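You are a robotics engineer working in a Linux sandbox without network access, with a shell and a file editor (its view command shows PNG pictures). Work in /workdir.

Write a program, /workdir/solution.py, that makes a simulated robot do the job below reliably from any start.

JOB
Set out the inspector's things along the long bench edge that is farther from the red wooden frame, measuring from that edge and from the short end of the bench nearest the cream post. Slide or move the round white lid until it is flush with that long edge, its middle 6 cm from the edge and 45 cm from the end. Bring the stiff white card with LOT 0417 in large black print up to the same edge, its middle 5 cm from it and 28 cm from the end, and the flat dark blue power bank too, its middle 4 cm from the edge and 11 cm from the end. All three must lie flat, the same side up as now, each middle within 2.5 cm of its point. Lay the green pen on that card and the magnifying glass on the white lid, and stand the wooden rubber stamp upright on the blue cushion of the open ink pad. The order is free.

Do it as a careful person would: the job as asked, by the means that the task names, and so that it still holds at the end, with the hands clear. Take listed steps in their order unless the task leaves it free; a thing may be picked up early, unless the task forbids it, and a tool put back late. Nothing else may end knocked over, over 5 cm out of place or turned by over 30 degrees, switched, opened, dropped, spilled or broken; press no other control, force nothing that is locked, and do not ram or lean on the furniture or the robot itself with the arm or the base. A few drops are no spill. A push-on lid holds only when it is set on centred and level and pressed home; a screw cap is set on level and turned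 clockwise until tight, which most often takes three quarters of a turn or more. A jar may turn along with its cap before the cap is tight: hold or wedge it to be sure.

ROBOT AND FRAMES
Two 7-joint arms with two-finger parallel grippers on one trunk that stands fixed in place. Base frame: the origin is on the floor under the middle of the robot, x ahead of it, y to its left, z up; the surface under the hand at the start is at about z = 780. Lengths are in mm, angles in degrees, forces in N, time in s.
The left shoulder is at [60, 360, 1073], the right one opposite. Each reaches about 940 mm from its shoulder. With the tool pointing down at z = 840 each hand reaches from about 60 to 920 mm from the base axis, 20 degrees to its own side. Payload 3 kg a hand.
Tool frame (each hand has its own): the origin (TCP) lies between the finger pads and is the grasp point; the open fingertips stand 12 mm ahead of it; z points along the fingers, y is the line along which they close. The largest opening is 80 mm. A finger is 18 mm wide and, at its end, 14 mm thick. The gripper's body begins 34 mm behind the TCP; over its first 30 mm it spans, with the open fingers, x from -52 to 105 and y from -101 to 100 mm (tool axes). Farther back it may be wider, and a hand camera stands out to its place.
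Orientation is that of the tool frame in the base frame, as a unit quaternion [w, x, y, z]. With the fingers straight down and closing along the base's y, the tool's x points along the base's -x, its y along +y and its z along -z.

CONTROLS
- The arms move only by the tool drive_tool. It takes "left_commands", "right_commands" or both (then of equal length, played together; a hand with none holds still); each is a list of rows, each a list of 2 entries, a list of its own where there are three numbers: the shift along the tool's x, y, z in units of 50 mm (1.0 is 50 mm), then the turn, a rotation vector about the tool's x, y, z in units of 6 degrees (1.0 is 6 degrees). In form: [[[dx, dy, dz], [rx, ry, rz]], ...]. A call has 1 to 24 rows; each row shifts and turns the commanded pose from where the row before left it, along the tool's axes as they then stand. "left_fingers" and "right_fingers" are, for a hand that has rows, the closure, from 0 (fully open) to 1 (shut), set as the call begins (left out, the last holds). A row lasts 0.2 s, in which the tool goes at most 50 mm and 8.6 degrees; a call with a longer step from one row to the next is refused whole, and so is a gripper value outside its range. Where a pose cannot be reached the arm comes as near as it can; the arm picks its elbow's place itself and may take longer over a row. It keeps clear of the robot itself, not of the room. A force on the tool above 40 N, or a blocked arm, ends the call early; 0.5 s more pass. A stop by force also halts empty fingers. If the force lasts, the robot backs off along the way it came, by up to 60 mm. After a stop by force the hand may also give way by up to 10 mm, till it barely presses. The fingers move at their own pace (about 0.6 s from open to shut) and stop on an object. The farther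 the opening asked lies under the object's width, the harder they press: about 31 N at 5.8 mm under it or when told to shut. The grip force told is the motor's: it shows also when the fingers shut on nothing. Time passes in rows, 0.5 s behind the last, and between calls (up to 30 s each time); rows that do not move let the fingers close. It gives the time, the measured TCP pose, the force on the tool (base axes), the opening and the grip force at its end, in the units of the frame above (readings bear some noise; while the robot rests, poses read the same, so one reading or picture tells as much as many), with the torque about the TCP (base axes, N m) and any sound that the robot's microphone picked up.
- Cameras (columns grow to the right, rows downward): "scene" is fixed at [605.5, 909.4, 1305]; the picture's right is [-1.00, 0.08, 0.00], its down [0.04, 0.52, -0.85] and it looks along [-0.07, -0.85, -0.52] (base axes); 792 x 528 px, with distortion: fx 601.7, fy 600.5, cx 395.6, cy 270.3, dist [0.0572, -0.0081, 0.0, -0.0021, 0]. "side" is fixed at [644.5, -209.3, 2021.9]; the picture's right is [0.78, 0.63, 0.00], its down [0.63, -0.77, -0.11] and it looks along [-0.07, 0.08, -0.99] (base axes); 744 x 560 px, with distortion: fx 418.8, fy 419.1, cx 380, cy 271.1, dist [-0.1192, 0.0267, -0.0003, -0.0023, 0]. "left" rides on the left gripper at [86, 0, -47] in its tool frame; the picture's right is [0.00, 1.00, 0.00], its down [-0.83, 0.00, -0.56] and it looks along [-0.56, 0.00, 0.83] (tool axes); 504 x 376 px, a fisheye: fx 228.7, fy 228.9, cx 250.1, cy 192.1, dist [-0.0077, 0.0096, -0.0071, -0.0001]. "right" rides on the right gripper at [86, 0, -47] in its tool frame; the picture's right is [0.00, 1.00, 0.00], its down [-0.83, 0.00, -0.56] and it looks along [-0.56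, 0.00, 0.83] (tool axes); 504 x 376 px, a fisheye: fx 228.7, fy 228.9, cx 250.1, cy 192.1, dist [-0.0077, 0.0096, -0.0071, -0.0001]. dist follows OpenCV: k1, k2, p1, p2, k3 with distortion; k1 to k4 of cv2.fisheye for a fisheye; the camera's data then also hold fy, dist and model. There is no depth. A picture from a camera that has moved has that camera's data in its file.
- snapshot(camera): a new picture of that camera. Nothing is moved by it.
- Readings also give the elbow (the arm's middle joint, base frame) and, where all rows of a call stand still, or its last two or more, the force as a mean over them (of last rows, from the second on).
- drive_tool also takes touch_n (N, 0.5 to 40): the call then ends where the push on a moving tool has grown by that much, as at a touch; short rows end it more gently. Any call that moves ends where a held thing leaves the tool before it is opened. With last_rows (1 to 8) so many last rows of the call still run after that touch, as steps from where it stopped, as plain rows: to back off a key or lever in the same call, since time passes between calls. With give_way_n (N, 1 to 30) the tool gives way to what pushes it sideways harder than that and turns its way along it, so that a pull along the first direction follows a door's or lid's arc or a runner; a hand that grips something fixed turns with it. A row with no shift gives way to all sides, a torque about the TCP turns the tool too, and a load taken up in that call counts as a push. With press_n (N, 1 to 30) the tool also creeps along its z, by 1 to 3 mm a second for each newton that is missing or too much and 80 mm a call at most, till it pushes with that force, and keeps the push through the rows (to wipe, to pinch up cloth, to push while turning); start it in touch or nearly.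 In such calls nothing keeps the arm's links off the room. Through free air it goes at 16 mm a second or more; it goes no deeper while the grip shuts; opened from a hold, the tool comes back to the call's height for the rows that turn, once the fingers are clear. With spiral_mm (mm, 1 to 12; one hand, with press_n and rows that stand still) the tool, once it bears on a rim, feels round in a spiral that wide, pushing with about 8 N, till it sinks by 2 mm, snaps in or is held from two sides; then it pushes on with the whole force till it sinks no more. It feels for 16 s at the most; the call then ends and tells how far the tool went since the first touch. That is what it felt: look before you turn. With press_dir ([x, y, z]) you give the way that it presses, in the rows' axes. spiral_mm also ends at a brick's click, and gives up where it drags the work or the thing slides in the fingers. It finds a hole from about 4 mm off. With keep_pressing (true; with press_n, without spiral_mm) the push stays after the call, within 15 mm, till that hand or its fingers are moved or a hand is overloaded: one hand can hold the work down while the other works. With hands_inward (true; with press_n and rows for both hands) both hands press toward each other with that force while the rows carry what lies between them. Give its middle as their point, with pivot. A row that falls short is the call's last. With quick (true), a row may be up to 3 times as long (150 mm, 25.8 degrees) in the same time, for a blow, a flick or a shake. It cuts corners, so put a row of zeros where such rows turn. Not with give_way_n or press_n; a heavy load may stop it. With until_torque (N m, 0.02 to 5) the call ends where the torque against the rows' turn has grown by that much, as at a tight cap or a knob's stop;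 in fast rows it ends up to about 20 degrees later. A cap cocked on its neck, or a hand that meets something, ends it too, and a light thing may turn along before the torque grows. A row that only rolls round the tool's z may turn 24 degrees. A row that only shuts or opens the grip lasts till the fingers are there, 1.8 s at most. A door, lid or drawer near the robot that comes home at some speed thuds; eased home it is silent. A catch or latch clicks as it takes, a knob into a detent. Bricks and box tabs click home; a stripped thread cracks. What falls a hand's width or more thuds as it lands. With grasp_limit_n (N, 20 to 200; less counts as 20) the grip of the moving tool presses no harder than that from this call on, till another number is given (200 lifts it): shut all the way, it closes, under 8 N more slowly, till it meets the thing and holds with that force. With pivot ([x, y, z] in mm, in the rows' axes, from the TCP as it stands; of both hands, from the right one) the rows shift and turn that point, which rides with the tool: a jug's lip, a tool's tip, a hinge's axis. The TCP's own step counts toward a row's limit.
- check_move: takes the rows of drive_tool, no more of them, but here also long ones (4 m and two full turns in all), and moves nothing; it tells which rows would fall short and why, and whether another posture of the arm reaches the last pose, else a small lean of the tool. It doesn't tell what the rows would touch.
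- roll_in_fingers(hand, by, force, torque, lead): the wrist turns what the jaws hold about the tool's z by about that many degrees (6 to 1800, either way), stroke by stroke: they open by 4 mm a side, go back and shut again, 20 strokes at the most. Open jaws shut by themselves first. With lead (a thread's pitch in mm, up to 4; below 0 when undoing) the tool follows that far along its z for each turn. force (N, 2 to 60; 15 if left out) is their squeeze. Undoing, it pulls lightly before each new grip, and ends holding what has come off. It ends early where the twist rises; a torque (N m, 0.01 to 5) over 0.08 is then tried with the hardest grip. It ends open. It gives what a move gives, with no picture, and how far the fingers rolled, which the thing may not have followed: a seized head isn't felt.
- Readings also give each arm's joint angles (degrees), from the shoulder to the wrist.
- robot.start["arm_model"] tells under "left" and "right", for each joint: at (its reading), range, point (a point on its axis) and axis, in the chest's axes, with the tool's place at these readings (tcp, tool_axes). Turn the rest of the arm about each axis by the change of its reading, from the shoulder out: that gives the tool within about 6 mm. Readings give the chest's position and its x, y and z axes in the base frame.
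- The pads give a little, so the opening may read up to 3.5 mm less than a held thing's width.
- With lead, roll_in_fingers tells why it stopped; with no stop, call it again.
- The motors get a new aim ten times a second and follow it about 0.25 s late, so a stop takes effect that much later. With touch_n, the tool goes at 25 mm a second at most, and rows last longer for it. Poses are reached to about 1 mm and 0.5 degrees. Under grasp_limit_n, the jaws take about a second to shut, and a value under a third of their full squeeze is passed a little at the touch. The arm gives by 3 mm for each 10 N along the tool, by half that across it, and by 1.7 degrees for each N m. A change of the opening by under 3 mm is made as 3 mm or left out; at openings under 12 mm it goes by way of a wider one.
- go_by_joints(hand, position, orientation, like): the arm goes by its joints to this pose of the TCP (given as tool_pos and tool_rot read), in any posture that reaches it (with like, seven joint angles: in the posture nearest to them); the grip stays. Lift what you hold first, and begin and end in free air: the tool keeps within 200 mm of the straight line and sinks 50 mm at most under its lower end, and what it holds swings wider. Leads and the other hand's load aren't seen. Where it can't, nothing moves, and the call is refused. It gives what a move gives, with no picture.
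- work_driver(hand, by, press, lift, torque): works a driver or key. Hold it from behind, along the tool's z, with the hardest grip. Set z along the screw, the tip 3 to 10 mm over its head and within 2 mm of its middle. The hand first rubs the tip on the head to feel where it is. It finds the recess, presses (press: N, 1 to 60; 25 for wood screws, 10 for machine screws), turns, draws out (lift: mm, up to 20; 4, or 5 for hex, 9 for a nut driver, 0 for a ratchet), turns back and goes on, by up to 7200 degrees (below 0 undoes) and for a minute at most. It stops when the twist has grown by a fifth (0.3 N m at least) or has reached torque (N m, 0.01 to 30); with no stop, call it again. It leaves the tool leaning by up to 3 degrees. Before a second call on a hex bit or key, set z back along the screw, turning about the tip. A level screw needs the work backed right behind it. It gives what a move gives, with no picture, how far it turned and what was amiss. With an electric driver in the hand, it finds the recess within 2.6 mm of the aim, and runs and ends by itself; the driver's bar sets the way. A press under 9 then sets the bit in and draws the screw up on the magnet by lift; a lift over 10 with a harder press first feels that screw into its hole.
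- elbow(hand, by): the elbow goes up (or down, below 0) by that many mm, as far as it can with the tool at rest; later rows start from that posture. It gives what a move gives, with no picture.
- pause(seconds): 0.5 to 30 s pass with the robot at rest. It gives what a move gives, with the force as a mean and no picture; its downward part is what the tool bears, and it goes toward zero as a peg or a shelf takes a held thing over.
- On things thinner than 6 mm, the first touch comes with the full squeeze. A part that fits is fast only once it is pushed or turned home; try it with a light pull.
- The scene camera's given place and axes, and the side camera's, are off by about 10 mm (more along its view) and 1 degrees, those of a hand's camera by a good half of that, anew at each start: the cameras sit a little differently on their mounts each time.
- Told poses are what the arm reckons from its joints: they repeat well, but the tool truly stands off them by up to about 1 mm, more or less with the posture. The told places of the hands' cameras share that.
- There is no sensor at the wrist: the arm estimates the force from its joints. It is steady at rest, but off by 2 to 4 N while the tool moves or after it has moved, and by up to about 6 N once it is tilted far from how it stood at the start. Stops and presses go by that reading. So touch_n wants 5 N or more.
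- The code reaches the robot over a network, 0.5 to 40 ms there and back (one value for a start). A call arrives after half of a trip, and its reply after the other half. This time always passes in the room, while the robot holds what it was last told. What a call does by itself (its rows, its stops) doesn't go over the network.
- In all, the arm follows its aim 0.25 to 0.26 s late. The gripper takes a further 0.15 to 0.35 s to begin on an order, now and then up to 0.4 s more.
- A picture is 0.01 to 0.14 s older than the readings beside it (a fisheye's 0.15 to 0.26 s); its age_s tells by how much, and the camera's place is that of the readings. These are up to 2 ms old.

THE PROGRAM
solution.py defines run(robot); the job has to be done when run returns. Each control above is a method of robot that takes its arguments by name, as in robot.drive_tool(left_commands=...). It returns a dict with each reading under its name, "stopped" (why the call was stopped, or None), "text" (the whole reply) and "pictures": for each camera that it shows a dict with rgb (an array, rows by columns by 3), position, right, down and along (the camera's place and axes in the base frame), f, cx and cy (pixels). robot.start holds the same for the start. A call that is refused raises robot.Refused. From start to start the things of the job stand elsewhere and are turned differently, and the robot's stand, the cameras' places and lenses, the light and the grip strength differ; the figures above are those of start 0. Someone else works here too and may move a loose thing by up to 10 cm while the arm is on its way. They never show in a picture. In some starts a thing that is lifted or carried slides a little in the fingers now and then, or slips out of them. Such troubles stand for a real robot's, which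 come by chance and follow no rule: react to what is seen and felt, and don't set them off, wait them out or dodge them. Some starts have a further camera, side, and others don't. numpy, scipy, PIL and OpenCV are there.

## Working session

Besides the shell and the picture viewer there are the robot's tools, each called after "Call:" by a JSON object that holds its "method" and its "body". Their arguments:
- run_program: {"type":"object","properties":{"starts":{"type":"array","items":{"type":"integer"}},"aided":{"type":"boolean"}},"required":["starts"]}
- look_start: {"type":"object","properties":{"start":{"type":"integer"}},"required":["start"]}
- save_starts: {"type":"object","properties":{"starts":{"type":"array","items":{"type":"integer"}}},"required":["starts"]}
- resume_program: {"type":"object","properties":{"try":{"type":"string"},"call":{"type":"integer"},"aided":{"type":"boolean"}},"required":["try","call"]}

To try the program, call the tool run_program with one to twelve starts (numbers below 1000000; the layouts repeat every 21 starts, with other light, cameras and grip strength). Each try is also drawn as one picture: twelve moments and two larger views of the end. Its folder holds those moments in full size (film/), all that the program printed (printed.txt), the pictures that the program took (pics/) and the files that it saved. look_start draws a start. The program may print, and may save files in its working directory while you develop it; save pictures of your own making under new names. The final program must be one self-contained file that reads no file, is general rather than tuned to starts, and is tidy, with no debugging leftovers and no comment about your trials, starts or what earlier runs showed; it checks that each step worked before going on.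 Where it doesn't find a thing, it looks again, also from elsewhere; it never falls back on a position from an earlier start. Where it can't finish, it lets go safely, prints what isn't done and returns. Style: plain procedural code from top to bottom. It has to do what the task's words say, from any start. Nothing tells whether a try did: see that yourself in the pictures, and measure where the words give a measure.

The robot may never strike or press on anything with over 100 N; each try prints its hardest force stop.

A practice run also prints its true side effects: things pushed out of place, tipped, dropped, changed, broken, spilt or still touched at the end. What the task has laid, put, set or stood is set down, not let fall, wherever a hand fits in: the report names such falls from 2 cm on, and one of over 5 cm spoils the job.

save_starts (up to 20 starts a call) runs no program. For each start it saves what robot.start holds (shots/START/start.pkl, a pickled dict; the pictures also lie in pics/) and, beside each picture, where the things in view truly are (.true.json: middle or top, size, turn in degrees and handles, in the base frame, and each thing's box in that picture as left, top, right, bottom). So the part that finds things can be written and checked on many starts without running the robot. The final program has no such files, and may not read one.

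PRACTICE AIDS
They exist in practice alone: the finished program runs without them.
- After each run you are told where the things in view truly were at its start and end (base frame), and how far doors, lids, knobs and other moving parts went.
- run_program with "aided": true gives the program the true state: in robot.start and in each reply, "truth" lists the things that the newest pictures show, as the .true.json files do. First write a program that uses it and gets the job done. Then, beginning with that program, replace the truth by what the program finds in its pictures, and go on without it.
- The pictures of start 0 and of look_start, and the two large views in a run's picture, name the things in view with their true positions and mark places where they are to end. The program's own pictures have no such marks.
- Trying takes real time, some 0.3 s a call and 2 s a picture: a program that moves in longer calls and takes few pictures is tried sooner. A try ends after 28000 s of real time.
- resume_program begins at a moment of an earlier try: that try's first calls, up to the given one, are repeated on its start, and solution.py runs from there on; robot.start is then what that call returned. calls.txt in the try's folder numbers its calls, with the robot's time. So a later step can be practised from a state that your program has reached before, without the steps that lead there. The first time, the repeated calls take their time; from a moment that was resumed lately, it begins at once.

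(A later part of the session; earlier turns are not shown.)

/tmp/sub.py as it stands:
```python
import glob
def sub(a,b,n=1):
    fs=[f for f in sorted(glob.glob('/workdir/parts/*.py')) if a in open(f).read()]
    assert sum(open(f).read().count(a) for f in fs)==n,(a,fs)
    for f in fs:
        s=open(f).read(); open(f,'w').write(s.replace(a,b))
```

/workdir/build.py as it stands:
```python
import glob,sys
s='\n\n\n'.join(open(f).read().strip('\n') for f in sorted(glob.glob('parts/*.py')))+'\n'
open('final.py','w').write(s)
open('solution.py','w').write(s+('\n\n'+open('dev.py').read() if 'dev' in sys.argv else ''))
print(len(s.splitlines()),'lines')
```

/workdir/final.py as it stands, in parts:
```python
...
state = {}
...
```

Call:
{"method": "run_program", "body": {"starts": [103,104,105,106,107,108,109,110,111,112,113,84], "aided": true}}

```text
start 103: the program ran to its end; ended at 389 s after 185 calls; force stops 0; side effects: none; picture: runs/037_start103/film.png
truly, at the start (base frame, mm): lid middle [750.0, 90.0, 785.0], turned 90.0 degrees; bare bench strip top [680.0, -120.0, 780.0], turned 90.0 degrees; inspection card middle [610.0, 325.0, 780.0], turned 90.0 degrees; power bank middle [777.0, 252.0, 787.0], turned 90.0 degrees; pen middle [747.0, -162.0, 785.0], turned 12.0 degrees; magnifying glass middle [635.0, -382.0, 789.0], turned 145.0 degrees; rubber stamp middle [630.0, -136.0, 819.0], turned 94.0 degrees; ink pad top [786.0, -60.0, 794.0], turned 90.0 degrees; ink pad middle [750.0, -60.0, 788.0], turned 90.0 degrees; green-slip bag middle [885.0, -52.0, 895.0], turned 90.0 degrees; rejected pin middle [916.0, -260.0, 788.0], turned 84.0 degrees; steel bowl middle [930.0, -260.0, 809.0], turned 90.0 degrees; rejected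 pin middle [930.0, -258.0, 788.0], turned -85.0 degrees
truly, at the end (base frame, mm): lid middle [612.0, 51.0, 785.0], turned 91.0 degrees; bare bench strip top [680.0, -120.0, 780.0], turned 90.0 degrees; inspection card middle [602.0, 218.0, 780.0], turned 90.0 degrees; power bank middle [591.0, 388.0, 787.0], turned 89.0 degrees; pen middle [602.0, 215.0, 785.0], turned 90.0 degrees; magnifying glass middle [610.0, 43.0, 798.0], turned 75.0 degrees; rubber stamp middle [783.0, -60.0, 833.0], turned 90.0 degrees; ink pad top [786.0, -60.0, 794.0], turned 90.0 degrees
truly, parts that move: fan rotor turns from 0 (shut) to 360 (open) degrees: -0 at the start, -0 to -0 on the way, -0 at the end
All six things are set out.
calls 185 time 389.1 tries [0, 6, 4, 2, 2, 0, 2, 2] searches 0

start 104: the program ran to its end; ended at 341 s after 164 calls; force stops 0; side effects: none; picture: runs/037_start104/film.png
truly, at the start (base frame, mm): lid middle [600.0, 90.0, 785.0], turned 90.0 degrees; bare bench strip top [530.0, -120.0, 780.0], turned 90.0 degrees; inspection card middle [536.0, 226.0, 780.0], turned 90.0 degrees; power bank middle [582.0, 432.0, 787.0], turned 90.0 degrees; pen middle [509.0, -230.0, 785.0], turned -134.0 degrees; magnifying glass middle [559.0, -400.0, 789.0], turned -22.0 degrees; rubber stamp middle [620.0, -214.0, 819.0], turned -133.0 degrees; ink pad top [574.0, -35.0, 794.0], turned -164.0 degrees; ink pad middle [584.0, -70.0, 788.0], turned -164.0 degrees; blue-slip bag middle [735.0, 112.0, 910.0], turned 90.0 degrees; green-slip bag middle [735.0, -52.0, 895.0], turned 90.0 degrees; black desk fan plug middle [894.0, 255.0, 915.0], turned 90.0 degrees; rejected pin middle [766.0, -260.0, 788.0], turned 84.0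 degrees; steel bowl middle [780.0, -260.0, 809.0], turned 90.0 degrees; rejected pin middle [780.0, -258.0, 788.0], turned -85.0 degrees; black desk fan cord middle [925.0, 253.0, 813.0]
truly, at the end (base frame, mm): lid middle [460.0, 48.0, 785.0], turned 93.0 degrees; bare bench strip top [530.0, -120.0, 780.0], turned 90.0 degrees; inspection card middle [451.0, 218.0, 780.0], turned 90.0 degrees; power bank middle [440.0, 389.0, 787.0], turned 90.0 degrees; pen middle [448.0, 222.0, 786.0], turned -90.0 degrees; magnifying glass middle [457.0, 42.0, 798.0], turned 60.0 degrees; rubber stamp middle [569.0, -34.0, 833.0], turned -161.0 degrees; ink pad top [574.0, -35.0, 794.0], turned -164.0 degrees; stud bag middle [518.0, -897.0, 880.0], turned 90.0 degrees
All six things are set out.
calls 164 time 341.1 tries [0, 4, 3, 2, 2, 0, 2, 2] searches 0

start 105: the program ran to its end; ended at 322 s after 155 calls; force stops 0; side effects: none; picture: runs/037_start105/film.png
truly, at the start (base frame, mm): lid middle [750.0, 90.0, 785.0], turned 90.0 degrees; bare bench strip top [680.0, -120.0, 780.0], turned 90.0 degrees; inspection card middle [650.0, 262.0, 780.0], turned 90.0 degrees; power bank middle [792.0, 408.0, 787.0], turned 90.0 degrees; pen middle [605.0, -119.0, 785.0], turned -107.0 degrees; magnifying glass middle [644.0, -377.0, 789.0], turned 65.0 degrees; rubber stamp middle [780.0, -305.0, 819.0], turned -44.0 degrees; ink pad top [786.0, -60.0, 794.0], turned 90.0 degrees; ink pad middle [750.0, -60.0, 788.0], turned 90.0 degrees; green-slip bag middle [885.0, -53.0, 895.0], turned 90.0 degrees; steel bowl middle [930.0, -260.0, 809.0], turned 90.0 degrees; rejected pin middle [916.0, -260.0, 788.0], turned 84.0 degrees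; rejected pin middle [930.0, -258.0, 788.0], turned -85.0 degrees; blue-slip bag middle [885.0, 111.0, 910.0], turned 90.0 degrees; rejected pin middle [944.0, -263.0, 788.0], turned 98.0 degrees; large pin bag middle [974.0, -459.0, 910.0], turned 90.0 degrees
truly, at the end (base frame, mm): lid middle [611.0, 52.0, 785.0], turned 90.0 degrees; bare bench strip top [680.0, -120.0, 780.0], turned 90.0 degrees; inspection card middle [599.0, 216.0, 780.0], turned 90.0 degrees; power bank middle [591.0, 400.0, 787.0], turned 90.0 degrees; pen middle [599.0, 220.0, 786.0], turned -90.0 degrees; magnifying glass middle [608.0, 45.0, 798.0], turned 59.0 degrees; rubber stamp middle [781.0, -55.0, 833.0], turned -84.0 degrees; ink pad top [786.0, -60.0, 794.0], turned 90.0 degrees
truly, parts that move: fan rotor turns from 0 (shut) to 360 (open) degrees: -0 at the start, -0 to -0 on the way, -0 at the end
All six things are set out.
calls 155 time 321.5 tries [0, 4, 2, 2, 2, 0, 2, 2] searches 0

start 106: the program ran to its end; ended at 337 s after 167 calls; force stops 0; side effects: none; picture: runs/037_start106/film.png
truly, at the start (base frame, mm): lid middle [500.0, 90.0, 785.0], turned 90.0 degrees; bare bench strip top [430.0, -120.0, 780.0], turned 90.0 degrees; inspection card middle [406.0, 334.0, 780.0], turned 90.0 degrees; power bank middle [531.0, 325.0, 787.0], turned 90.0 degrees; pen middle [363.0, -109.0, 785.0], turned 60.0 degrees; magnifying glass middle [373.0, -472.0, 789.0], turned -158.0 degrees; rubber stamp middle [495.0, -321.0, 819.0], turned -148.0 degrees; ink pad top [515.0, -70.0, 794.0], turned 170.0 degrees; green-slip bag middle [635.0, -52.0, 895.0], turned 90.0 degrees; ink pad middle [509.0, -106.0, 788.0], turned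 170.0 degrees; steel bowl middle [680.0, -260.0, 809.0], turned 90.0 degrees; rejected pin middle [666.0, -260.0, 788.0], turned 84.0 degrees; rejected pin middle [680.0, -258.0, 788.0], turned -85.0 degrees; rejected pin middle [694.0, -263.0, 788.0], turned 98.0 degrees; blue-slip bag middle [635.0, 112.0, 910.0], turned 90.0 degrees; large pin bag middle [725.0, -458.0, 910.0], turned 90.0 degrees
truly, at the end (base frame, mm): lid middle [364.0, 49.0, 785.0], turned 89.0 degrees; bare bench strip top [430.0, -120.0, 780.0], turned 90.0 degrees; inspection card middle [351.0, 219.0, 780.0], turned 91.0 degrees; power bank middle [339.0, 389.0, 787.0], turned 89.0 degrees; pen middle [351.0, 220.0, 786.0], turned 91.0 degrees; magnifying glass middle [368.0, 57.0, 798.0], turned -120.0 degrees; rubber stamp middle [513.0, -68.0, 833.0], turned 173.0 degrees; ink pad top [515.0, -70.0, 794.0], turned 170.0 degrees; stud bag middle [418.0, -897.0, 880.0], turned 90.0 degrees; collar bag middle [617.0, -698.0, 815.0], turned 90.0 degrees; blue rag middle [629.0, -720.0, 813.0], its own corners [[692.0, -817.0, 783.0], [717.0, -657.0, 781.0], [580.0, -631.0, 796.0], [542.0, -777.0, 782.0]], 68% lying open; white rag middle [689.0, -632.0, 796.0], its own corners [[765.0, -575.0, 781.0], [765.0, -576.0, 783.0], [604.0, -609.0, 815.0], [602.0, -610.0, 807.0]], 39% lying open; large pin bag middle [725.0, -458.0, 910.0], turned 90.0 degrees
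All six things are set out.
calls 167 time 337.4 tries [0, 4, 4, 2, 2, 0, 2, 2] searches 0

start 107: the program ran to its end; ended at 417 s after 201 calls; force stops 0; side effects: none; picture: runs/037_start107/film.png
truly, at the start (base frame, mm): lid middle [750.0, 90.0, 785.0], turned 90.0 degrees; bare bench strip top [680.0, -120.0, 780.0], turned 90.0 degrees; inspection card middle [579.0, 317.0, 780.0], turned 90.0 degrees; power bank middle [666.0, 329.0, 787.0], turned 90.0 degrees; pen middle [701.0, -177.0, 785.0], turned -21.0 degrees; magnifying glass middle [661.0, -404.0, 789.0], turned 19.0 degrees; rubber stamp middle [754.0, -266.0, 819.0], turned 179.0 degrees; ink pad top [786.0, -60.0, 794.0], turned 90.0 degrees; ink pad middle [750.0, -60.0, 788.0], turned 90.0 degrees; green-slip bag middle [885.0, -53.0, 895.0], turned 90.0 degrees; rejected pin middle [916.0, -260.0, 788.0], turned 84.0 degrees; steel bowl middle [930.0, -260.0, 809.0], turned 90.0 degrees; rejected pin middle [930.0, -258.0, 788.0], turned -85.0 degrees; rejected pin middle [944.0, -263.0, 788.0], turned 98.0 degrees
truly, at the end (base frame, mm): lid middle [612.0, 50.0, 785.0], turned 92.0 degrees; bare bench strip top [680.0, -120.0, 780.0], turned 90.0 degrees; inspection card middle [602.0, 219.0, 780.0], turned 90.0 degrees; power bank middle [592.0, 388.0, 787.0], turned 90.0 degrees; pen middle [605.0, 215.0, 786.0], turned 90.0 degrees; magnifying glass middle [607.0, 41.0, 798.0], turned 60.0 degrees; rubber stamp middle [780.0, -55.0, 833.0], turned 94.0 degrees; ink pad top [786.0, -60.0, 794.0], turned 90.0 degrees
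All six things are set out.
calls 201 time 416.9 tries [0, 5, 2, 4, 3, 0, 2, 2] searches 1

start 108: the program ran to its end; ended at 397 s after 189 calls; force stops 0; side effects: none; picture: runs/037_start108/film.png
truly, at the start (base frame, mm): lid middle [600.0, 40.0, 785.0], turned 90.0 degrees; bare bench strip top [530.0, -170.0, 780.0], turned 90.0 degrees; inspection card middle [627.0, 320.0, 780.0], turned 90.0 degrees; power bank middle [542.0, 341.0, 787.0], turned 90.0 degrees; pen middle [555.0, -263.0, 785.0], turned 109.0 degrees; magnifying glass middle [580.0, -529.0, 789.0], turned 148.0 degrees; rubber stamp middle [490.0, -299.0, 819.0], turned -83.0 degrees; ink pad top [636.0, -110.0, 794.0], turned 90.0 degrees; green-slip bag middle [735.0, -102.0, 895.0], turned 90.0 degrees; blue-slip bag middle [735.0, 62.0, 910.0], turned 90.0 degrees; ink pad middle [600.0, -110.0, 788.0], turned 90.0 degrees; steel bowl middle [780.0, -310.0, 809.0], turned 90.0 degrees; rejected pin middle [766.0, -310.0, 788.0], turned 84.0 degrees; rejected pin middle [780.0, -308.0, 788.0], turned -85.0 degrees; black desk fan plug middle [894.0, 205.0, 915.0], turned 90.0 degrees; rejected pin middle [794.0, -313.0, 788.0], turned 98.0 degrees
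truly, at the end (base frame, mm): lid middle [462.0, -1.0, 785.0], turned 91.0 degrees; bare bench strip top [530.0, -170.0, 780.0], turned 90.0 degrees; inspection card middle [453.0, 166.0, 780.0], turned 90.0 degrees; power bank middle [440.0, 338.0, 787.0], turned 90.0 degrees; pen middle [454.0, 165.0, 786.0], turned 90.0 degrees; magnifying glass middle [459.0, -8.0, 798.0], turned 76.0 degrees; rubber stamp middle [627.0, -108.0, 833.0], turned -92.0 degrees; ink pad top [636.0, -110.0, 794.0], turned 90.0 degrees
truly, parts that move: fan rotor turns from 0 (shut) to 360 (open) degrees: -0 at the start, -0 to -0 on the way, -0 at the end
All six things are set out.
calls 189 time 397.2 tries [0, 5, 4, 2, 2, 0, 2, 2] searches 0

start 109: the program ran to its end; ended at 377 s after 184 calls; force stops 0; side effects: none; picture: runs/037_start109/film.png
truly, at the start (base frame, mm): lid middle [650.0, 90.0, 785.0], turned 90.0 degrees; bare bench strip top [580.0, -120.0, 780.0], turned 90.0 degrees; inspection card middle [677.0, 227.0, 780.0], turned 90.0 degrees; power bank middle [708.0, 375.0, 787.0], turned 90.0 degrees; pen middle [521.0, -114.0, 785.0], turned 115.0 degrees; magnifying glass middle [603.0, -470.0, 789.0], turned 90.0 degrees; rubber stamp middle [680.0, -246.0, 819.0], turned 126.0 degrees; ink pad top [648.0, -135.0, 794.0], turned -7.0 degrees; ink pad middle [652.0, -99.0, 788.0], turned -7.0 degrees; blue-slip bag middle [785.0, 111.0, 910.0], turned 90.0 degrees; green-slip bag middle [785.0, -53.0, 895.0], turned 90.0 degrees; rejected pin middle [816.0, -260.0, 788.0], turned 84.0 degrees; steel bowl middle [830.0, -260.0, 809.0], turned 90.0 degrees; rejected pin middle [830.0, -258.0, 788.0], turned -85.0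 degrees; rejected pin middle [844.0, -263.0, 788.0], turned 98.0 degrees
truly, at the end (base frame, mm): lid middle [512.0, 51.0, 785.0], turned 92.0 degrees; bare bench strip top [580.0, -120.0, 780.0], turned 90.0 degrees; inspection card middle [500.0, 221.0, 780.0], turned 90.0 degrees; power bank middle [490.0, 391.0, 787.0], turned 90.0 degrees; pen middle [507.0, 223.0, 785.0], turned 89.0 degrees; magnifying glass middle [511.0, 44.0, 798.0], turned 75.0 degrees; rubber stamp middle [646.0, -135.0, 833.0], turned 173.0 degrees; ink pad top [648.0, -135.0, 794.0], turned -7.0 degrees; stud bag middle [567.0, -897.0, 880.0], turned 90.0 degrees
truly, parts that move: fan rotor turns from 0 (shut) to 360 (open) degrees: -0 at the start, -0 to -0 on the way, -0 at the end
All six things are set out.
calls 184 time 377.4 tries [0, 4, 5, 2, 2, 0, 2, 2] searches 0

start 110: the program ran to its end; ended at 390 s after 192 calls; force stops 0; side effects: none; picture: runs/037_start110/film.png
truly, at the start (base frame, mm): lid middle [550.0, 40.0, 785.0], turned 90.0 degrees; bare bench strip top [480.0, -170.0, 780.0], turned 90.0 degrees; inspection card middle [448.0, 325.0, 780.0], turned 90.0 degrees; power bank middle [526.0, 385.0, 787.0], turned 90.0 degrees; pen middle [418.0, -210.0, 785.0], turned -177.0 degrees; magnifying glass middle [453.0, -388.0, 789.0], turned 132.0 degrees; rubber stamp middle [607.0, -299.0, 819.0], turned -107.0 degrees; ink pad top [586.0, -110.0, 794.0], turned 90.0 degrees; green-slip bag middle [685.0, -102.0, 895.0], turned 90.0 degrees; ink pad middle [550.0, -110.0, 788.0], turned 90.0 degrees; steel bowl middle [730.0, -310.0, 809.0], turned 90.0 degrees; rejected pin middle [716.0, -310.0, 788.0], turned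 84.0 degrees; rejected pin middle [730.0, -308.0, 788.0], turned -85.0 degrees; rejected pin middle [744.0, -313.0, 788.0], turned 98.0 degrees; blue-slip bag middle [685.0, 62.0, 910.0], turned 90.0 degrees; large pin bag middle [775.0, -508.0, 910.0], turned 90.0 degrees
truly, at the end (base frame, mm): lid middle [414.0, -1.0, 785.0], turned 92.0 degrees; bare bench strip top [480.0, -170.0, 780.0], turned 90.0 degrees; inspection card middle [401.0, 168.0, 780.0], turned 89.0 degrees; power bank middle [391.0, 341.0, 787.0], turned 90.0 degrees; pen middle [403.0, 169.0, 786.0], turned 89.0 degrees; magnifying glass middle [411.0, -10.0, 798.0], turned 75.0 degrees; rubber stamp middle [580.0, -109.0, 833.0], turned -91.0 degrees; ink pad top [586.0, -110.0, 794.0], turned 90.0 degrees; stud bag middle [468.0, -947.0, 880.0], turned 90.0 degrees; collar bag middle [667.0, -748.0, 815.0], turned 90.0 degrees
All six things are set out.
calls 192 time 389.7 tries [0, 6, 5, 2, 2, 0, 2, 2] searches 0

start 111: the program ran to its end; ended at 412 s after 204 calls; force stops 0; side effects: none; picture: runs/037_start111/film.png
truly, at the start (base frame, mm): lid middle [600.0, 90.0, 785.0], turned 90.0 degrees; bare bench strip top [530.0, -120.0, 780.0], turned 90.0 degrees; inspection card middle [633.0, 357.0, 780.0], turned 90.0 degrees; power bank middle [518.0, 398.0, 787.0], turned 90.0 degrees; pen middle [474.0, -121.0, 785.0], turned 73.0 degrees; magnifying glass middle [483.0, -372.0, 789.0], turned 143.0 degrees; rubber stamp middle [585.0, -185.0, 819.0], turned -19.0 degrees; ink pad top [636.0, -60.0, 794.0], turned 90.0 degrees; blue-slip bag middle [735.0, 112.0, 910.0], turned 90.0 degrees; black desk fan plug middle [894.0, 255.0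, 915.0], turned 90.0 degrees; ink pad middle [600.0, -60.0, 788.0], turned 90.0 degrees; green-slip bag middle [735.0, -52.0, 895.0], turned 90.0 degrees; black desk fan cord middle [925.0, 253.0, 813.0]; steel bowl middle [780.0, -260.0, 809.0], turned 90.0 degrees; rejected pin middle [766.0, -260.0, 788.0], turned 84.0 degrees; rejected pin middle [780.0, -258.0, 788.0], turned -85.0 degrees
truly, at the end (base frame, mm): lid middle [464.0, 51.0, 785.0], turned 90.0 degrees; bare bench strip top [530.0, -120.0, 780.0], turned 90.0 degrees; inspection card middle [451.0, 219.0, 780.0], turned 91.0 degrees; power bank middle [440.0, 388.0, 787.0], turned 90.0 degrees; pen middle [453.0, 220.0, 786.0], turned 91.0 degrees; magnifying glass middle [465.0, 56.0, 798.0], turned -105.0 degrees; rubber stamp middle [635.0, -57.0, 833.0], turned 90.0 degrees; ink pad top [636.0, -60.0, 794.0], turned 90.0 degrees; stud bag middle [518.0, -897.0, 880.0], turned 90.0 degrees
truly, parts that move: fan rotor turns from 0 (shut) to 360 (open) degrees: -0 at the start, -0 to -0 on the way, -0 at the end
All six things are set out.
calls 204 time 412.4 tries [0, 5, 5, 2, 2, 0, 2, 4] searches 0

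start 112: the program ran to its end; ended at 386 s after 183 calls; force stops 0; side effects: none; picture: runs/037_start112/film.png
truly, at the start (base frame, mm): lid middle [550.0, 90.0, 785.0], turned 90.0 degrees; bare bench strip top [480.0, -120.0, 780.0], turned 90.0 degrees; inspection card middle [427.0, 337.0, 780.0], turned 90.0 degrees; power bank middle [574.0, 307.0, 787.0], turned 90.0 degrees; pen middle [402.0, -103.0, 785.0], turned -139.0 degrees; magnifying glass middle [435.0, -369.0, 789.0], turned -124.0 degrees; rubber stamp middle [565.0, -235.0, 819.0], turned -79.0 degrees; ink pad top [537.0, -21.0, 794.0], turned 177.0 degrees; green-slip bag middle [685.0, -53.0, 895.0], turned 90.0 degrees; blue-slip bag middle [685.0, 111.0, 910.0], turned 90.0 degrees; steel bowl middle [730.0, -260.0, 809.0], turned 90.0 degrees; rejected pin middle [716.0, -260.0, 788.0], turned 84.0 degrees; rejected pin middle [730.0, -258.0, 788.0], turned -85.0 degrees; rejected pin middle [744.0, -263.0, 788.0], turned 98.0 degrees; ink pad middle [535.0, -57.0, 788.0], turned 177.0 degrees; black desk fan plug middle [844.0, 255.0, 915.0], turned 90.0 degrees
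truly, at the end (base frame, mm): lid middle [413.0, 51.0, 785.0], turned 89.0 degrees; bare bench strip top [480.0, -120.0, 780.0], turned 90.0 degrees; inspection card middle [401.0, 216.0, 780.0], turned 90.0 degrees; power bank middle [391.0, 390.0, 787.0], turned 90.0 degrees; pen middle [401.0, 216.0, 786.0], turned -90.0 degrees; magnifying glass middle [414.0, 59.0, 798.0], turned -105.0 degrees; rubber stamp middle [534.0, -21.0, 833.0], turned -6.0 degrees; ink pad top [537.0, -21.0, 794.0], turned 177.0 degrees; stud bag middle [467.0, -897.0, 880.0], turned 90.0 degrees; collar bag middle [667.0, -699.0, 815.0], turned 90.0 degrees; blue rag middle [679.0, -721.0, 813.0], its own corners [[742.0, -817.0, 783.0], [767.0, -658.0, 781.0], [630.0, -631.0, 796.0], [592.0, -778.0, 782.0]], 68% lying open
truly, parts that move: fan rotor turns from 0 (shut) to 360 (open) degrees: -0 at the start, -0 to -0 on the way, -0 at the end
All six things are set out.
calls 183 time 385.9 tries [0, 7, 3, 2, 2, 0, 2, 2] searches 0

start 113: the program ran to its end; ended at 360 s after 177 calls; force stops 0; side effects: none; picture: runs/037_start113/film.png
truly, at the start (base frame, mm): lid middle [600.0, 140.0, 785.0], turned 90.0 degrees; bare bench strip top [530.0, -70.0, 780.0], turned 90.0 degrees; inspection card middle [474.0, 415.0, 780.0], turned 90.0 degrees; power bank middle [618.0, 319.0, 787.0], turned 90.0 degrees; pen middle [455.0, -174.0, 785.0], turned 165.0 degrees; magnifying glass middle [592.0, -349.0, 789.0], turned -123.0 degrees; rubber stamp middle [610.0, -166.0, 819.0], turned -174.0 degrees; ink pad top [636.0, -10.0, 794.0], turned 90.0 degrees; green-slip bag middle [735.0, -3.0, 895.0], turned 90.0 degrees; ink pad middle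 [600.0, -10.0, 788.0], turned 90.0 degrees; steel bowl middle [780.0, -210.0, 809.0], turned 90.0 degrees; rejected pin middle [766.0, -210.0, 788.0], turned 84.0 degrees; blue-slip bag middle [735.0, 161.0, 910.0], turned 90.0 degrees; rejected pin middle [780.0, -208.0, 788.0], turned -85.0 degrees; rejected pin middle [794.0, -213.0, 788.0], turned 98.0 degrees; black desk fan plug middle [894.0, 305.0, 915.0], turned 90.0 degrees
truly, at the end (base frame, mm): lid middle [463.0, 99.0, 785.0], turned 91.0 degrees; bare bench strip top [530.0, -70.0, 780.0], turned 90.0 degrees; inspection card middle [450.0, 264.0, 780.0], turned 91.0 degrees; power bank middle [441.0, 437.0, 787.0], turned 90.0 degrees; pen middle [452.0, 266.0, 786.0], turned 91.0 degrees; magnifying glass middle [464.0, 106.0, 798.0], turned -104.0 degrees; rubber stamp middle [630.0, -7.0, 833.0], turned -85.0 degrees; ink pad top [636.0, -10.0, 794.0], turned 90.0 degrees; stud bag middle [517.0, -847.0, 880.0], turned 90.0 degrees
truly, parts that move: fan rotor turns from 0 (shut) to 360 (open) degrees: -0 at the start, -0 to -0 on the way, -0 at the end
All six things are set out.
calls 177 time 359.7 tries [0, 5, 4, 2, 2, 0, 2, 2] searches 0

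start 84: the program ran to its end; ended at 309 s after 153 calls; force stops 0; side effects: none; picture: runs/037_start84/film.png
truly, at the start (base frame, mm): lid middle [750.0, 90.0, 785.0], turned 90.0 degrees; bare bench strip top [680.0, -120.0, 780.0], turned 90.0 degrees; inspection card middle [650.0, 262.0, 780.0], turned 90.0 degrees; power bank middle [792.0, 408.0, 787.0], turned 90.0 degrees; pen middle [605.0, -119.0, 785.0], turned -107.0 degrees; magnifying glass middle [644.0, -377.0, 789.0], turned 65.0 degrees; rubber stamp middle [780.0, -305.0, 819.0], turned -44.0 degrees; ink pad top [786.0, -60.0, 794.0], turned 90.0 degrees; ink pad middle [750.0, -60.0, 788.0], turned 90.0 degrees; green-slip bag middle [885.0, -53.0, 895.0], turned 90.0 degrees; rejected pin middle [916.0, -260.0, 788.0], turned 84.0 degrees; steel bowl middle [930.0, -260.0, 809.0], turned 90.0 degrees; rejected pin middle [930.0, -258.0, 788.0], turned -85.0 degrees; rejected pin middle [944.0, -263.0, 788.0], turned 98.0 degrees; large pin bag middle [974.0, -459.0, 910.0], turned 90.0 degrees
truly, at the end (base frame, mm): lid middle [610.0, 50.0, 785.0], turned 91.0 degrees; bare bench strip top [680.0, -120.0, 780.0], turned 90.0 degrees; inspection card middle [605.0, 219.0, 780.0], turned 90.0 degrees; power bank middle [592.0, 390.0, 787.0], turned 90.0 degrees; pen middle [603.0, 222.0, 785.0], turned -90.0 degrees; magnifying glass middle [607.0, 43.0, 798.0], turned 60.0 degrees; rubber stamp middle [780.0, -59.0, 833.0], turned -92.0 degrees; ink pad top [786.0, -60.0, 794.0], turned 90.0 degrees
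truly, parts that move: fan rotor turns from 0 (shut) to 360 (open) degrees: -0 at the start, -0 to -0 on the way, -0 at the end
All six things are set out.
calls 153 time 308.8 tries [0, 4, 2, 2, 2, 0, 2, 2] searches 0
```

```bash
cd /workdir && python3 ev.py 037 | cut -c1-400; python3 ss.py 037
```

```text
84 OK   308.8   [0, 4, 2, 2, 2, 0, 2, 2]   | 
103 OK   389.1   [0, 6, 4, 2, 2, 0, 2, 2]   | 
104 OK   341.1   [0, 4, 3, 2, 2, 0, 2, 2]   | 
105 OK   321.5   [0, 4, 2, 2, 2, 0, 2, 2]   | 
106 OK   337.4   [0, 4, 4, 2, 2, 0, 2, 2]   | 
107 OK   416.9   [0, 5, 2, 4, 3, 0, 2, 2] searches 1 | miss:pen
108 OK   397.2   [0, 5, 4, 2, 2, 0, 2, 2]   | 
109 OK   377.4   [0, 4, 5, 2, 2, 0, 2, 2]   | 
110 OK   389.7   [0, 6, 5, 2, 2, 0, 2, 2]   | 
111 OK   412.4   [0, 5, 5, 2, 2, 0, 2, 4]   | moved pen 57mm 1deg
112 OK   385.9   [0, 7, 3, 2, 2, 0, 2, 2]   | 
113 OK   359.7   [0, 5, 4, 2, 2, 0, 2, 2]   | 
lid 105 n 4 right 0 stops 0 follow [0.3  0.42 0.56] len 13.0
lid 120 n 14 right 0 stops 0 follow [0.33 0.56 0.72] len 64.0
lid 135 n 23 right 0 stops 0 follow [0.41 0.59 0.72] len 79.0
lid 150 n 2 right 0 stops 0 follow [0.42 0.52 0.61] len 88.0
lid 165 n 3 right 3 stops 0 follow [0.46 0.52 0.58] len 39.0
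card 75 n 4 right 0 stops 0 follow [0.24 0.82 0.96] len 95.0
card 90 n 3 right 0 stops 0 follow [0.71 0.82 0.89] len 61.0
card 105 n 4 right 0 stops 0 follow [0.74 0.85 0.91] len 132.0
card 120 n 5 right 0 stops 0 follow [0.74 0.81 0.82] len 97.0
card 135 n 3 right 0 stops 0 follow [0.68 0.79 0.81] len 64.0
card 150 n 5 right 0 stops 0 follow [0.7  0.76 0.8 ] len 60.0
card 165 n 3 right 0 stops 0 follow [0.64 0.69 0.77] len 63.0
```

```bash
cd /workdir && cat > /tmp/e.py <<'E'
from sub import sub
sub('''def posture_cost(hand, poses):
''','''def setbacks_at(hand, poses):
    return sum((np.abs(poses - pose) < (40, 40, 40, 25, 10)).all(-1)
               for other_hand, pose in state["setbacks"] if other_hand == hand)


def posture_cost(hand, poses):
''')
sub('''    setbacks = sum((np.abs(poses - pose) < (40, 40, 40, 25, 10)).all(1)
                   for other_hand, pose in state["setbacks"] if other_hand == hand)
''','')
sub('''else 2) + 4 * setbacks)''','''else 2) + 4 * setbacks_at(hand, poses))''')
sub('''plan["cost"] < 28:''','''setbacks_at(plan["hand"], plan["start"]) < 3:''')
E
cd /tmp && python3 e.py && cd /workdir && python3 build.py dev; cat falltest.py; cat parts/2_vision.py
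```

```text
1210 lines


# ---- dev only: drop the stamp on purpose and recover
_set_out, _carry = set_out, carry
def set_out(robot):
    rng = np.random.default_rng(int(abs(state['things']['pen'][0])*1000))
    _set_out(robot)
    for k in range(5):
        if not is_done('stamp'): break
        global carry
        done = []
        def carry(robot, plan):
            hand, pick = plan['hand'], plan['start']
            for _ in range(500):
                pad = state['things']['ink pad']
                xy = pad[:2] + rng.uniform(-110, 110, 2) if rng.random() < .5 else from_bench((rng.uniform(50, 260), rng.uniform(540, 950)))
                to = unwound(hand, np.r_[xy, TABLE + 86, rng.uniform(0, 360), rng.choice([-40, 40])])
                if to_bench(xy)[0] > 50 and to_bench(xy)[1] > 540 and clearance(np.array([[[*xy, 999, 85]]]), set())[0] > 0 and arm_margin(hand, stepped([raised(pick, TABLE + 105), raised(to, TABLE+105), to], 15), 56, {'stamp'}).min() > 4: break
            feel_down(robot, hand, pick, 0); set_fingers(robot, hand, 0)
            drive(robot, hand, [raised(pick, TABLE + 105), raised(to, TABLE + 105), to], 18)
            expect('stamp', np.r_[xy, TABLE, 0]); set_fingers(robot, hand, 56); set_fingers(robot, hand, 56); done.append(1)
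            _p('DROPPED at', to_bench(xy)); return True
        saved = GRIPS['stamp']; GRIPS['stamp'] = [(56, 31, 45, (0,), (0,), (90, 270))] if k%5 else saved
        for _ in range(4):
            if done: break
            state['tries'] = dict.fromkeys(LOOKS, 0)
            take_step(robot, plan_move('stamp', np.r_[state['things']['stamp'], 0][None], onto='ink pad'))
        carry = _carry; GRIPS['stamp'] = saved
        t = _T['stamp'].copy(); t0 = state['readings']['time']; state['searches'] = 0; state['setbacks'].clear()
        state['tries'] = dict.fromkeys(LOOKS, 0)
        _set_out(robot)
        print('fell', to_bench(t[:2]), t[2:], '->', 'OK' if is_done('stamp') else 'FAILED', (_T['stamp'][:3] - _T['ink pad'][:3]), 'tries', state['tries']['stamp'], state['tries'][FALLEN], 'searches', state['searches'], f"{state['readings']['time']-t0:.0f}s")
# ---------------------------------------------------------------- pictures

def colour_maps(rgb, fingers, shaded):
    """How well each pixel matches each colour that matters, with the fingers' grey as neutral."""
    rgb = cv2.GaussianBlur(rgb.astype(np.float32), (0, 0), 0.7)
    grey = np.median(rgb[fingers], 0) * [1.035, 0.98, 1.0]
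    rgb *= np.float32(np.clip(grey.mean() / grey, 0.85, 1.18))
    red, green, blue = rgb[..., 0], rgb[..., 1], rgb[..., 2]
    light = rgb.mean(-1)
    g_r, b_g, r_b = ((a - b) / (light + 15) for a, b in ((green, red), (blue, green), (red, blue)))
    least_green = np.interp(light, [60, 100, 135, 170, 200], [0.19, 0.14, 0.10, 0.07, 0.06])
    greenish = ramp(g_r / least_green, 0.5, 1.5) * ramp(b_g, 0.07, 0.01)
    lime = ramp(g_r, 0.05, 0.2) * ramp(r_b / (np.abs(g_r) + 0.1), -0.36, -0.16) * ramp(b_g, -0.10, -0.22)
    peak = 130 if shaded else np.clip(np.percentile(light, 99.5), 185, 235)
    white = ramp(light / peak, 0.57, 0.85) * ramp(np.abs(r_b), 0.3, 0.2) * (1 - greenish * ramp(light, 225, 200))
    wood = ramp(r_b, 0.14, 0.3) * ramp(g_r, 0.1, 0.02) * ramp(g_r / (np.abs(r_b) + 0.01), -0.85, -0.7)
    return {
        "bench": greenish * (1 - lime) * (1 - white), "lime": lime, "white": white,
        "wood": wood, "pale": np.maximum(wood, white),
        "plain": (1 - greenish) * ramp(light, 215, 185),
        "blue": ramp(b_g, 0.18, 0.32) * ramp(r_b, -0.25, -0.42),
        "navy": ramp(b_g, 0.0, 0.07) * ramp(r_b, -0.55, -0.42) * ramp(light, 215, 185),
        "dark": ramp(g_r / least_green, 0.85, 0.35) * ramp(light, 185, 140) * (1 - wood),
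    }


def lens_angle(picture, angle):
    k = picture["dist"]
    return angle * (1 + k[0] * angle ** 2 + k[1] * angle ** 4 + k[2] * angle ** 6 + k[3] * angle ** 8)


def camera_rays(picture):
    """The sight line of each pixel of a fisheye, in the camera's axes."""
    height, width = picture["rgb"].shape[:2]
    column, row = np.meshgrid(np.arange(width), np.arange(height))
    x, y = (column - picture["cx"]) / picture["f"], (row - picture["cy"]) / picture["fy"]
    radius = np.hypot(x, y) + 1e-9
    angles = np.linspace(0, 1.5, 300)
    angle = np.interp(radius, lens_angle(picture, angles), angles)
    return np.stack([np.sin(angle) * x / radius, np.sin(angle) * y / radius, np.cos(angle)], -1)


def camera_pose(picture, error):
    """A camera's place and axes, given the shift and turn by which it sits off on its mount."""
    axes = np.stack([picture["right"], picture["down"], picture["along"]], 1)
    return picture["position"] + axes @ error[:3], axes @ Rotation.from_rotvec(error[3:], degrees=True).as_matrix()


def prepare(view):
    """Work out a view's sight lines, its colours, and which pixels can tell where a colour is."""
    own_rays = camera_rays(view["picture"])
    view["origin"], view["axes"] = camera_pose(view["picture"], state["mount"][view["hand"]])
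    view["rays"] = own_rays @ view["axes"].T
    start, rays = (view["origin"] - view["tcp"]) @ view["tool"], view["rays"] @ view["tool"]
    in_lens = own_rays[..., 2] > 0.48
    view["open"] = in_lens & (view["rays"][..., 2] < -0.25)
    for face in (-12, 14, 10):
        hit = start + rays * ((face - start[0]) / np.minimum(rays[..., :1], -1e-3))
        off_finger = np.abs(np.abs(hit[..., 1]) - view["gap"] / 2 - 13)
        view["open"] &= ~(((off_finger < 19) & (hit[..., 2] < 18)) | (hit[..., 2] < -15))
    fingers = in_lens & (off_finger < 5) & (np.abs(hit[..., 2] + 18) < 10)
    shaded = view["origin"][2] < TABLE + 120  # by the hand itself
    view["colours"] = colour_maps(view["picture"]["rgb"], fingers, shaded)

    no_stamp = view["open"] & (ndimage.maximum_filter(view["colours"]["wood"], 3) < 0.5)
    on_bench = (to_bench(at_height(view["origin"], view["rays"], TABLE)) > 2).all(-1)
    view["usable"] = {
        "white": view["open"] & on_bench if shaded else view["open"], "blue": no_stamp, "lime": no_stamp,
        **dict.fromkeys(("wood", "pale"), view["open"] & on_bench),
        **dict.fromkeys(("plain", "dark", "navy"), no_stamp & on_bench),
    }
    return view


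def pixels_of(view, xy, z):
    """Where points at height z show in a view, as columns and rows."""
    picture = view["picture"]
    q = (np.concatenate([xy, np.full_like(xy[..., :1], z)], -1) - view["origin"]) @ view["axes"]
    radius = np.hypot(q[..., 0], q[..., 1]) + 1e-9
    scale = lens_angle(picture, np.minimum(np.arctan2(radius, q[..., 2]), 1.5)) / radius
    return (np.float32(picture["cx"] + picture["f"] * scale * q[..., 0]),
            np.float32(picture["cy"] + picture["fy"] * scale * q[..., 1]))


def from_above(view, image, xy, z):
    """An image of the view laid out on a level grid of points; zero where they are hidden."""
    return cv2.remap(np.float32(image * view["open"]), *pixels_of(view, xy, z), cv2.INTER_LINEAR)


def at_height(origin, rays, z):
    return origin[:2] + rays[..., :2] * ((z - origin[2]) / np.minimum(rays[..., 2:], -1e-3))


def outline_distance(slices, pose, origin, rays):
    """How far sight lines pass outside a thing's outline; below zero where they hit it."""
    nearest = np.inf
    for x, y, z, half_x, half_y, radius, wall in slices:
        d = box_distance(in_frame(at_height(origin, rays, pose[2] + z), pose), x, y, half_x, half_y, radius)
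        nearest = np.minimum(nearest, np.maximum(d, -d - wall) if wall else d)
    return nearest


def middle_height(name):
    return np.mean([piece[2] for piece in next(iter(LOOKS[name].values()))])


def footprint_points(name, pose, border):
    """A row of points that cover a thing's footprint and a border around it."""
    points = grid(np.arange(-120, 121, 5), np.arange(-120, 121, 5))
    return pose[:2] + turned(points[None, footprint_distance(name, np.zeros(4), points) < border], pose[3])


def in_view(view, name, pose):
    """Whether a thing at this pose and its surroundings would show, and steeply enough."""
    shown = from_above(view, 1, footprint_points(name, pose, 10), pose[2] + middle_height(name))
    sight = view["origin"] - pose[:3]
    return shown.mean() > 0.85 and sight[2] > 0.55 * np.linalg.norm(sight)


def doubt(view, pose):
    """About how far off a place may be that is measured in this view."""
    sight = view["origin"] - pose[:3]
    return sight @ sight / sight[2] / 350


def fit(view, name, pose):
    """Move a thing's outline onto the picture. Gives the pose and the overlap, from 0 to 1."""
    pose = np.array(pose, float)
    span = np.linalg.norm(view["origin"] - pose[:3])
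    near = (view["rays"] @ (pose[:3] - view["origin"]) > np.sqrt(max(span ** 2 - 135 ** 2, 0)))
    for other in () if name in LOOSE else state["things"].keys() & LOOSE:
        slices = sum(LOOKS[other].values(), [])
        near[near] = outline_distance(slices, state["things"][other], view["origin"], view["rays"][near]) > 3
    pools = []
    for colour, slices in LOOKS[name].items():
        pool = near & view["usable"][colour]
        pools.append((slices, view["rays"][pool], view["colours"][colour][pool]))

    def layers(band):
        for slices, rays, match in pools:
            d = outline_distance(slices, pose, view["origin"], rays)
            yield slices, rays, match, d, np.flatnonzero(np.abs(d) < band)

    for softness in (4.0, 2.0, max(0.8, span / 300)):
        samples = [(slices, rays[rim][::len(rim) // 1200 + 1], match[rim][::len(rim) // 1200 + 1])
                   for slices, rays, match, _, rim in layers(3 * softness + 3)]
        if len(samples[0][1]) < 30:
            return pose, 0.0

        def misfit(step):
            trial = pose + [step[0], step[1], 0, step[2]]
            return np.concatenate([
                0.5 - 0.5 * np.tanh(outline_distance(slices, trial, view["origin"], rays) / softness) - match
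                for slices, rays, match in samples] + [0.02 * step])

        step = least_squares(misfit, np.zeros(3), method="lm", xtol=1e-2, ftol=1e-3, max_nfev=40).x
        pose += [step[0], step[1], 0, step[2]]
    overlaps = []
    for _, _, match, d, _ in layers(0):
        inside, around = d < -span / 500, (d > span / 250) & (d < 9)
        if inside.any() and around.any():
            overlaps.append(match[inside].mean() * (1 - match[around].mean()))
    if len(overlaps) < len(pools):
        return pose, 0.0
    overlap = 0.65 * overlaps[0] + 0.35 * overlaps[-1]
    if name == "magnifier":  # its ring or its handle alone fits well, and beyond the edge nothing tells against it
        overlap *= (to_bench(footprint_points(name, pose, 0)) > -5).all(-1).mean()
    return pose, float(overlap)


def templates(name):
    """A thing's outline from above at each yaw: positive inside, negative just around it."""
    if name not in state["templates"]:
        points = grid(CELL * np.arange(-42, 43), CELL * np.arange(-42, 43))
        rays = np.concatenate([points, np.full_like(points[..., :1], -1e5)], -1)
        state["templates"][name] = {}
        for yaw in range(0, SYMMETRY[name], 10):
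            masks = []
            for slices in LOOKS[name].values():
                d = outline_distance(slices, np.array([0, 0, 0, yaw]), np.array([0, 0, 1e5]), rays)
                inside, around = d < 1, (d > 3) & (d < 12)
                masks.append(np.float32(inside / inside.sum() - around / around.sum()))
            state["templates"][name][yaw] = masks
    return state["templates"][name]


def search(view, name, z):
    """The likeliest few poses of a thing on the part of the bench that a view shows."""
    u = np.arange(-150, STRIP[0] + 130, CELL)
    v = to_bench(view["origin"][:2])[1] + np.arange(-540, 540, CELL)
    xy = from_bench(grid(u, v)[:, ::-1])
    plans = [from_above(view, view["colours"][colour] * view["usable"][colour], xy, z + middle_height(name))
             for colour in LOOKS[name]]
    yaws = list(templates(name))
    scores = np.array([
        sum(share * cv2.matchTemplate(plan, mask, cv2.TM_CCORR) for plan, mask, share in zip(plans, masks, (1, 0.5)))
        for masks in templates(name).values()])
    xy = xy[42:-42, 42:-42]
    uv = to_bench(xy)
    best = scores.max(0) * ((uv > -10) & (uv < STRIP)).all(-1)
    poses = []
    while len(poses) < 3 and best.max() > 0.25:
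        i, j = np.unravel_index(best.argmax(), best.shape)
        poses.append(np.array([*xy[i, j], z, yaws[scores[:, i, j].argmax()] + state["skew"]]))
        best[np.linalg.norm(xy - xy[i, j], axis=-1) < 40] = 0
    if name == "stamp":
        poses = [pose + [0, 0, 0, yaw] for pose in poses[:2] for yaw in (0, 60, 120)]
    return poses


def detect(view, name, z=TABLE):
    """The best fit of a thing in a view, as pose and overlap."""
    fits = [fit(view, name, pose) for pose in search(view, name, z)]
    return max((found for found in fits if in_view(view, name, found[0])), key=lambda found: found[1],
               default=(None, 0.0))


# ---------------------------------------------------------------- the bench and the cameras

def border_points(view, along_edge):
    """Points where the green top begins, scanning in from the long edge or from the short end."""
    x, y = view["origin"][:2]
    if along_edge:
        xy = grid(y + np.arange(-300, 300, 6), np.arange(150, 800))[..., ::-1]
    else:
        xy = grid(state["corner"][0] + np.arange(15, 330, 4), y + np.arange(400, -250, -1))
    green, shown = from_above(view, view["colours"]["bench"], xy, TABLE), from_above(view, 1, xy, TABLE)
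    inside = ndimage.minimum_filter1d(green, 15, axis=1, origin=-7) > 0.5
    lines = np.flatnonzero(inside.any(1))
    first = inside[lines].argmax(1)
    clear = (first > 12) & (shown[lines, first - 12] > 0.9)
    return xy[lines[clear], first[clear]]


def border_line(along, inward, slopes):
    """Slope and offset of the line with many points on it and few outside it. Things hide the rest."""
    options = []
    for slope in slopes:
        offsets = np.sort(inward - slope * along)
        votes = (np.searchsorted(offsets, offsets + 6) - np.arange(len(offsets))
                 - 3 * np.searchsorted(offsets, offsets - 25))
        options.append((votes.max(), slope, offsets[votes.argmax()] + 3))
    _, slope, offset = max(options)
    on_line = np.abs(inward - slope * along - offset) < 4
    if len(slopes) > 1:
        slope = np.polyfit(along[on_line], inward[on_line], 1)[0]
    return slope, np.median((inward - slope * along)[on_line])


def find_bench(views):
    """Find the bench's corner and the direction of its long edge. False if they aren't in view."""
    edge = np.concatenate([border_points(view, True) for view in views])
    if len(edge) < 30:
        return False
    slope, x0 = border_line(edge[:, 1], edge[:, 0], np.arange(-0.2, 0.2, 0.005))
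    state["corner"] = np.array([x0 + slope * edge[:, 1].max(), 0])
    end = np.concatenate([border_points(view, False) for view in views if view["hand"] == "left"])
    if len(end) < 20:
        return False
    y0 = -border_line(end[:, 0], -end[:, 1], [slope])[1]
    state["corner"] = np.linalg.solve([[1, -slope], [slope, 1]], [x0, y0])
    state["skew"] = -np.degrees(np.arctan(slope))
    return True


def calibrate(sightings):
    """Find how each camera sits on its mount, so that all views put each thing at one place."""
    names = sorted({name for _, name, _ in sightings})
    heights = [pose[2] + middle_height(name) for _, name, pose in sightings]
    rays = [(np.append(pose[:2], z) - view["origin"]) @ view["axes"]
            for (view, _, pose), z in zip(sightings, heights)]

    def misfit(values):
        mount, places = dict(zip(SIDES, values[:12].reshape(2, 6))), values[12:].reshape(-1, 2)
        errors = [values[:12] / np.tile([5, 5, 10, 0.6, 0.6, 0.6], 2) / 2]
        for (view, name, pose), ray, z in zip(sightings, rays, heights):
            origin, axes = camera_pose(view["picture"], mount[view["hand"]])
            errors.append((at_height(origin, axes @ ray, z) - places[names.index(name)]) / doubt(view, pose))
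        return np.concatenate(errors)

    places = [np.median([pose[:2] for _, seen, pose in sightings if seen == name], 0) for name in names]
    guess = np.concatenate([state["mount"][hand] for hand in SIDES] + places)
    values = least_squares(misfit, guess, loss="cauchy", f_scale=1.5, max_nfev=60).x
    state["mount"] = dict(zip(SIDES, values[:12].reshape(2, 6)))


def agreed_sightings(views):
    """Each thing's best fit in any of the views, and the fits in other views that agree with it."""
    sightings = []
    for name in THINGS:
        found = [(view, *detect(view, name)) for view in views]
        _, best_pose, best_overlap = max(found, key=lambda entry: entry[2])
        sightings += [(view, name, pose) for view, pose, overlap in found
                      if overlap > max(FAIR_FIT, best_overlap - 0.25)
                      and np.linalg.norm(pose[:2] - best_pose[:2]) < 45
                      and abs(wrapped(pose[3] - best_pose[3], SYMMETRY[name])) < 20]
    return sightings


def map_clutter(views):
    """Chart the distance to other things. Room is free where a view looks through it onto bare top."""
    uv = grid(np.arange(-300, 600, CELL), np.arange(-300, 1500, CELL))
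    free = (uv < 15).any(-1)
    for view in views:
        ground = at_height(view["origin"], view["rays"], TABLE)
        bare = (view["colours"]["bench"] > 0.5) | (to_bench(ground) < 10).any(-1)
        for name, pose in state["things"].items():
            bare |= footprint_distance(name, pose, ground) < 20
        free |= from_above(view, bare & (view["rays"][..., 2] < -0.5), from_bench(uv), TABLE + 22) > 0.5
    clutter = ndimage.binary_opening(~free, np.ones((10, 10)))
    state["clutter"] = CELL * (ndimage.distance_transform_edt(~clutter) - ndimage.distance_transform_edt(clutter))
```

```bash
cd /workdir && cat falltest.py >> solution.py && cp -r parts parts_v3
```

```text
(no output)
```

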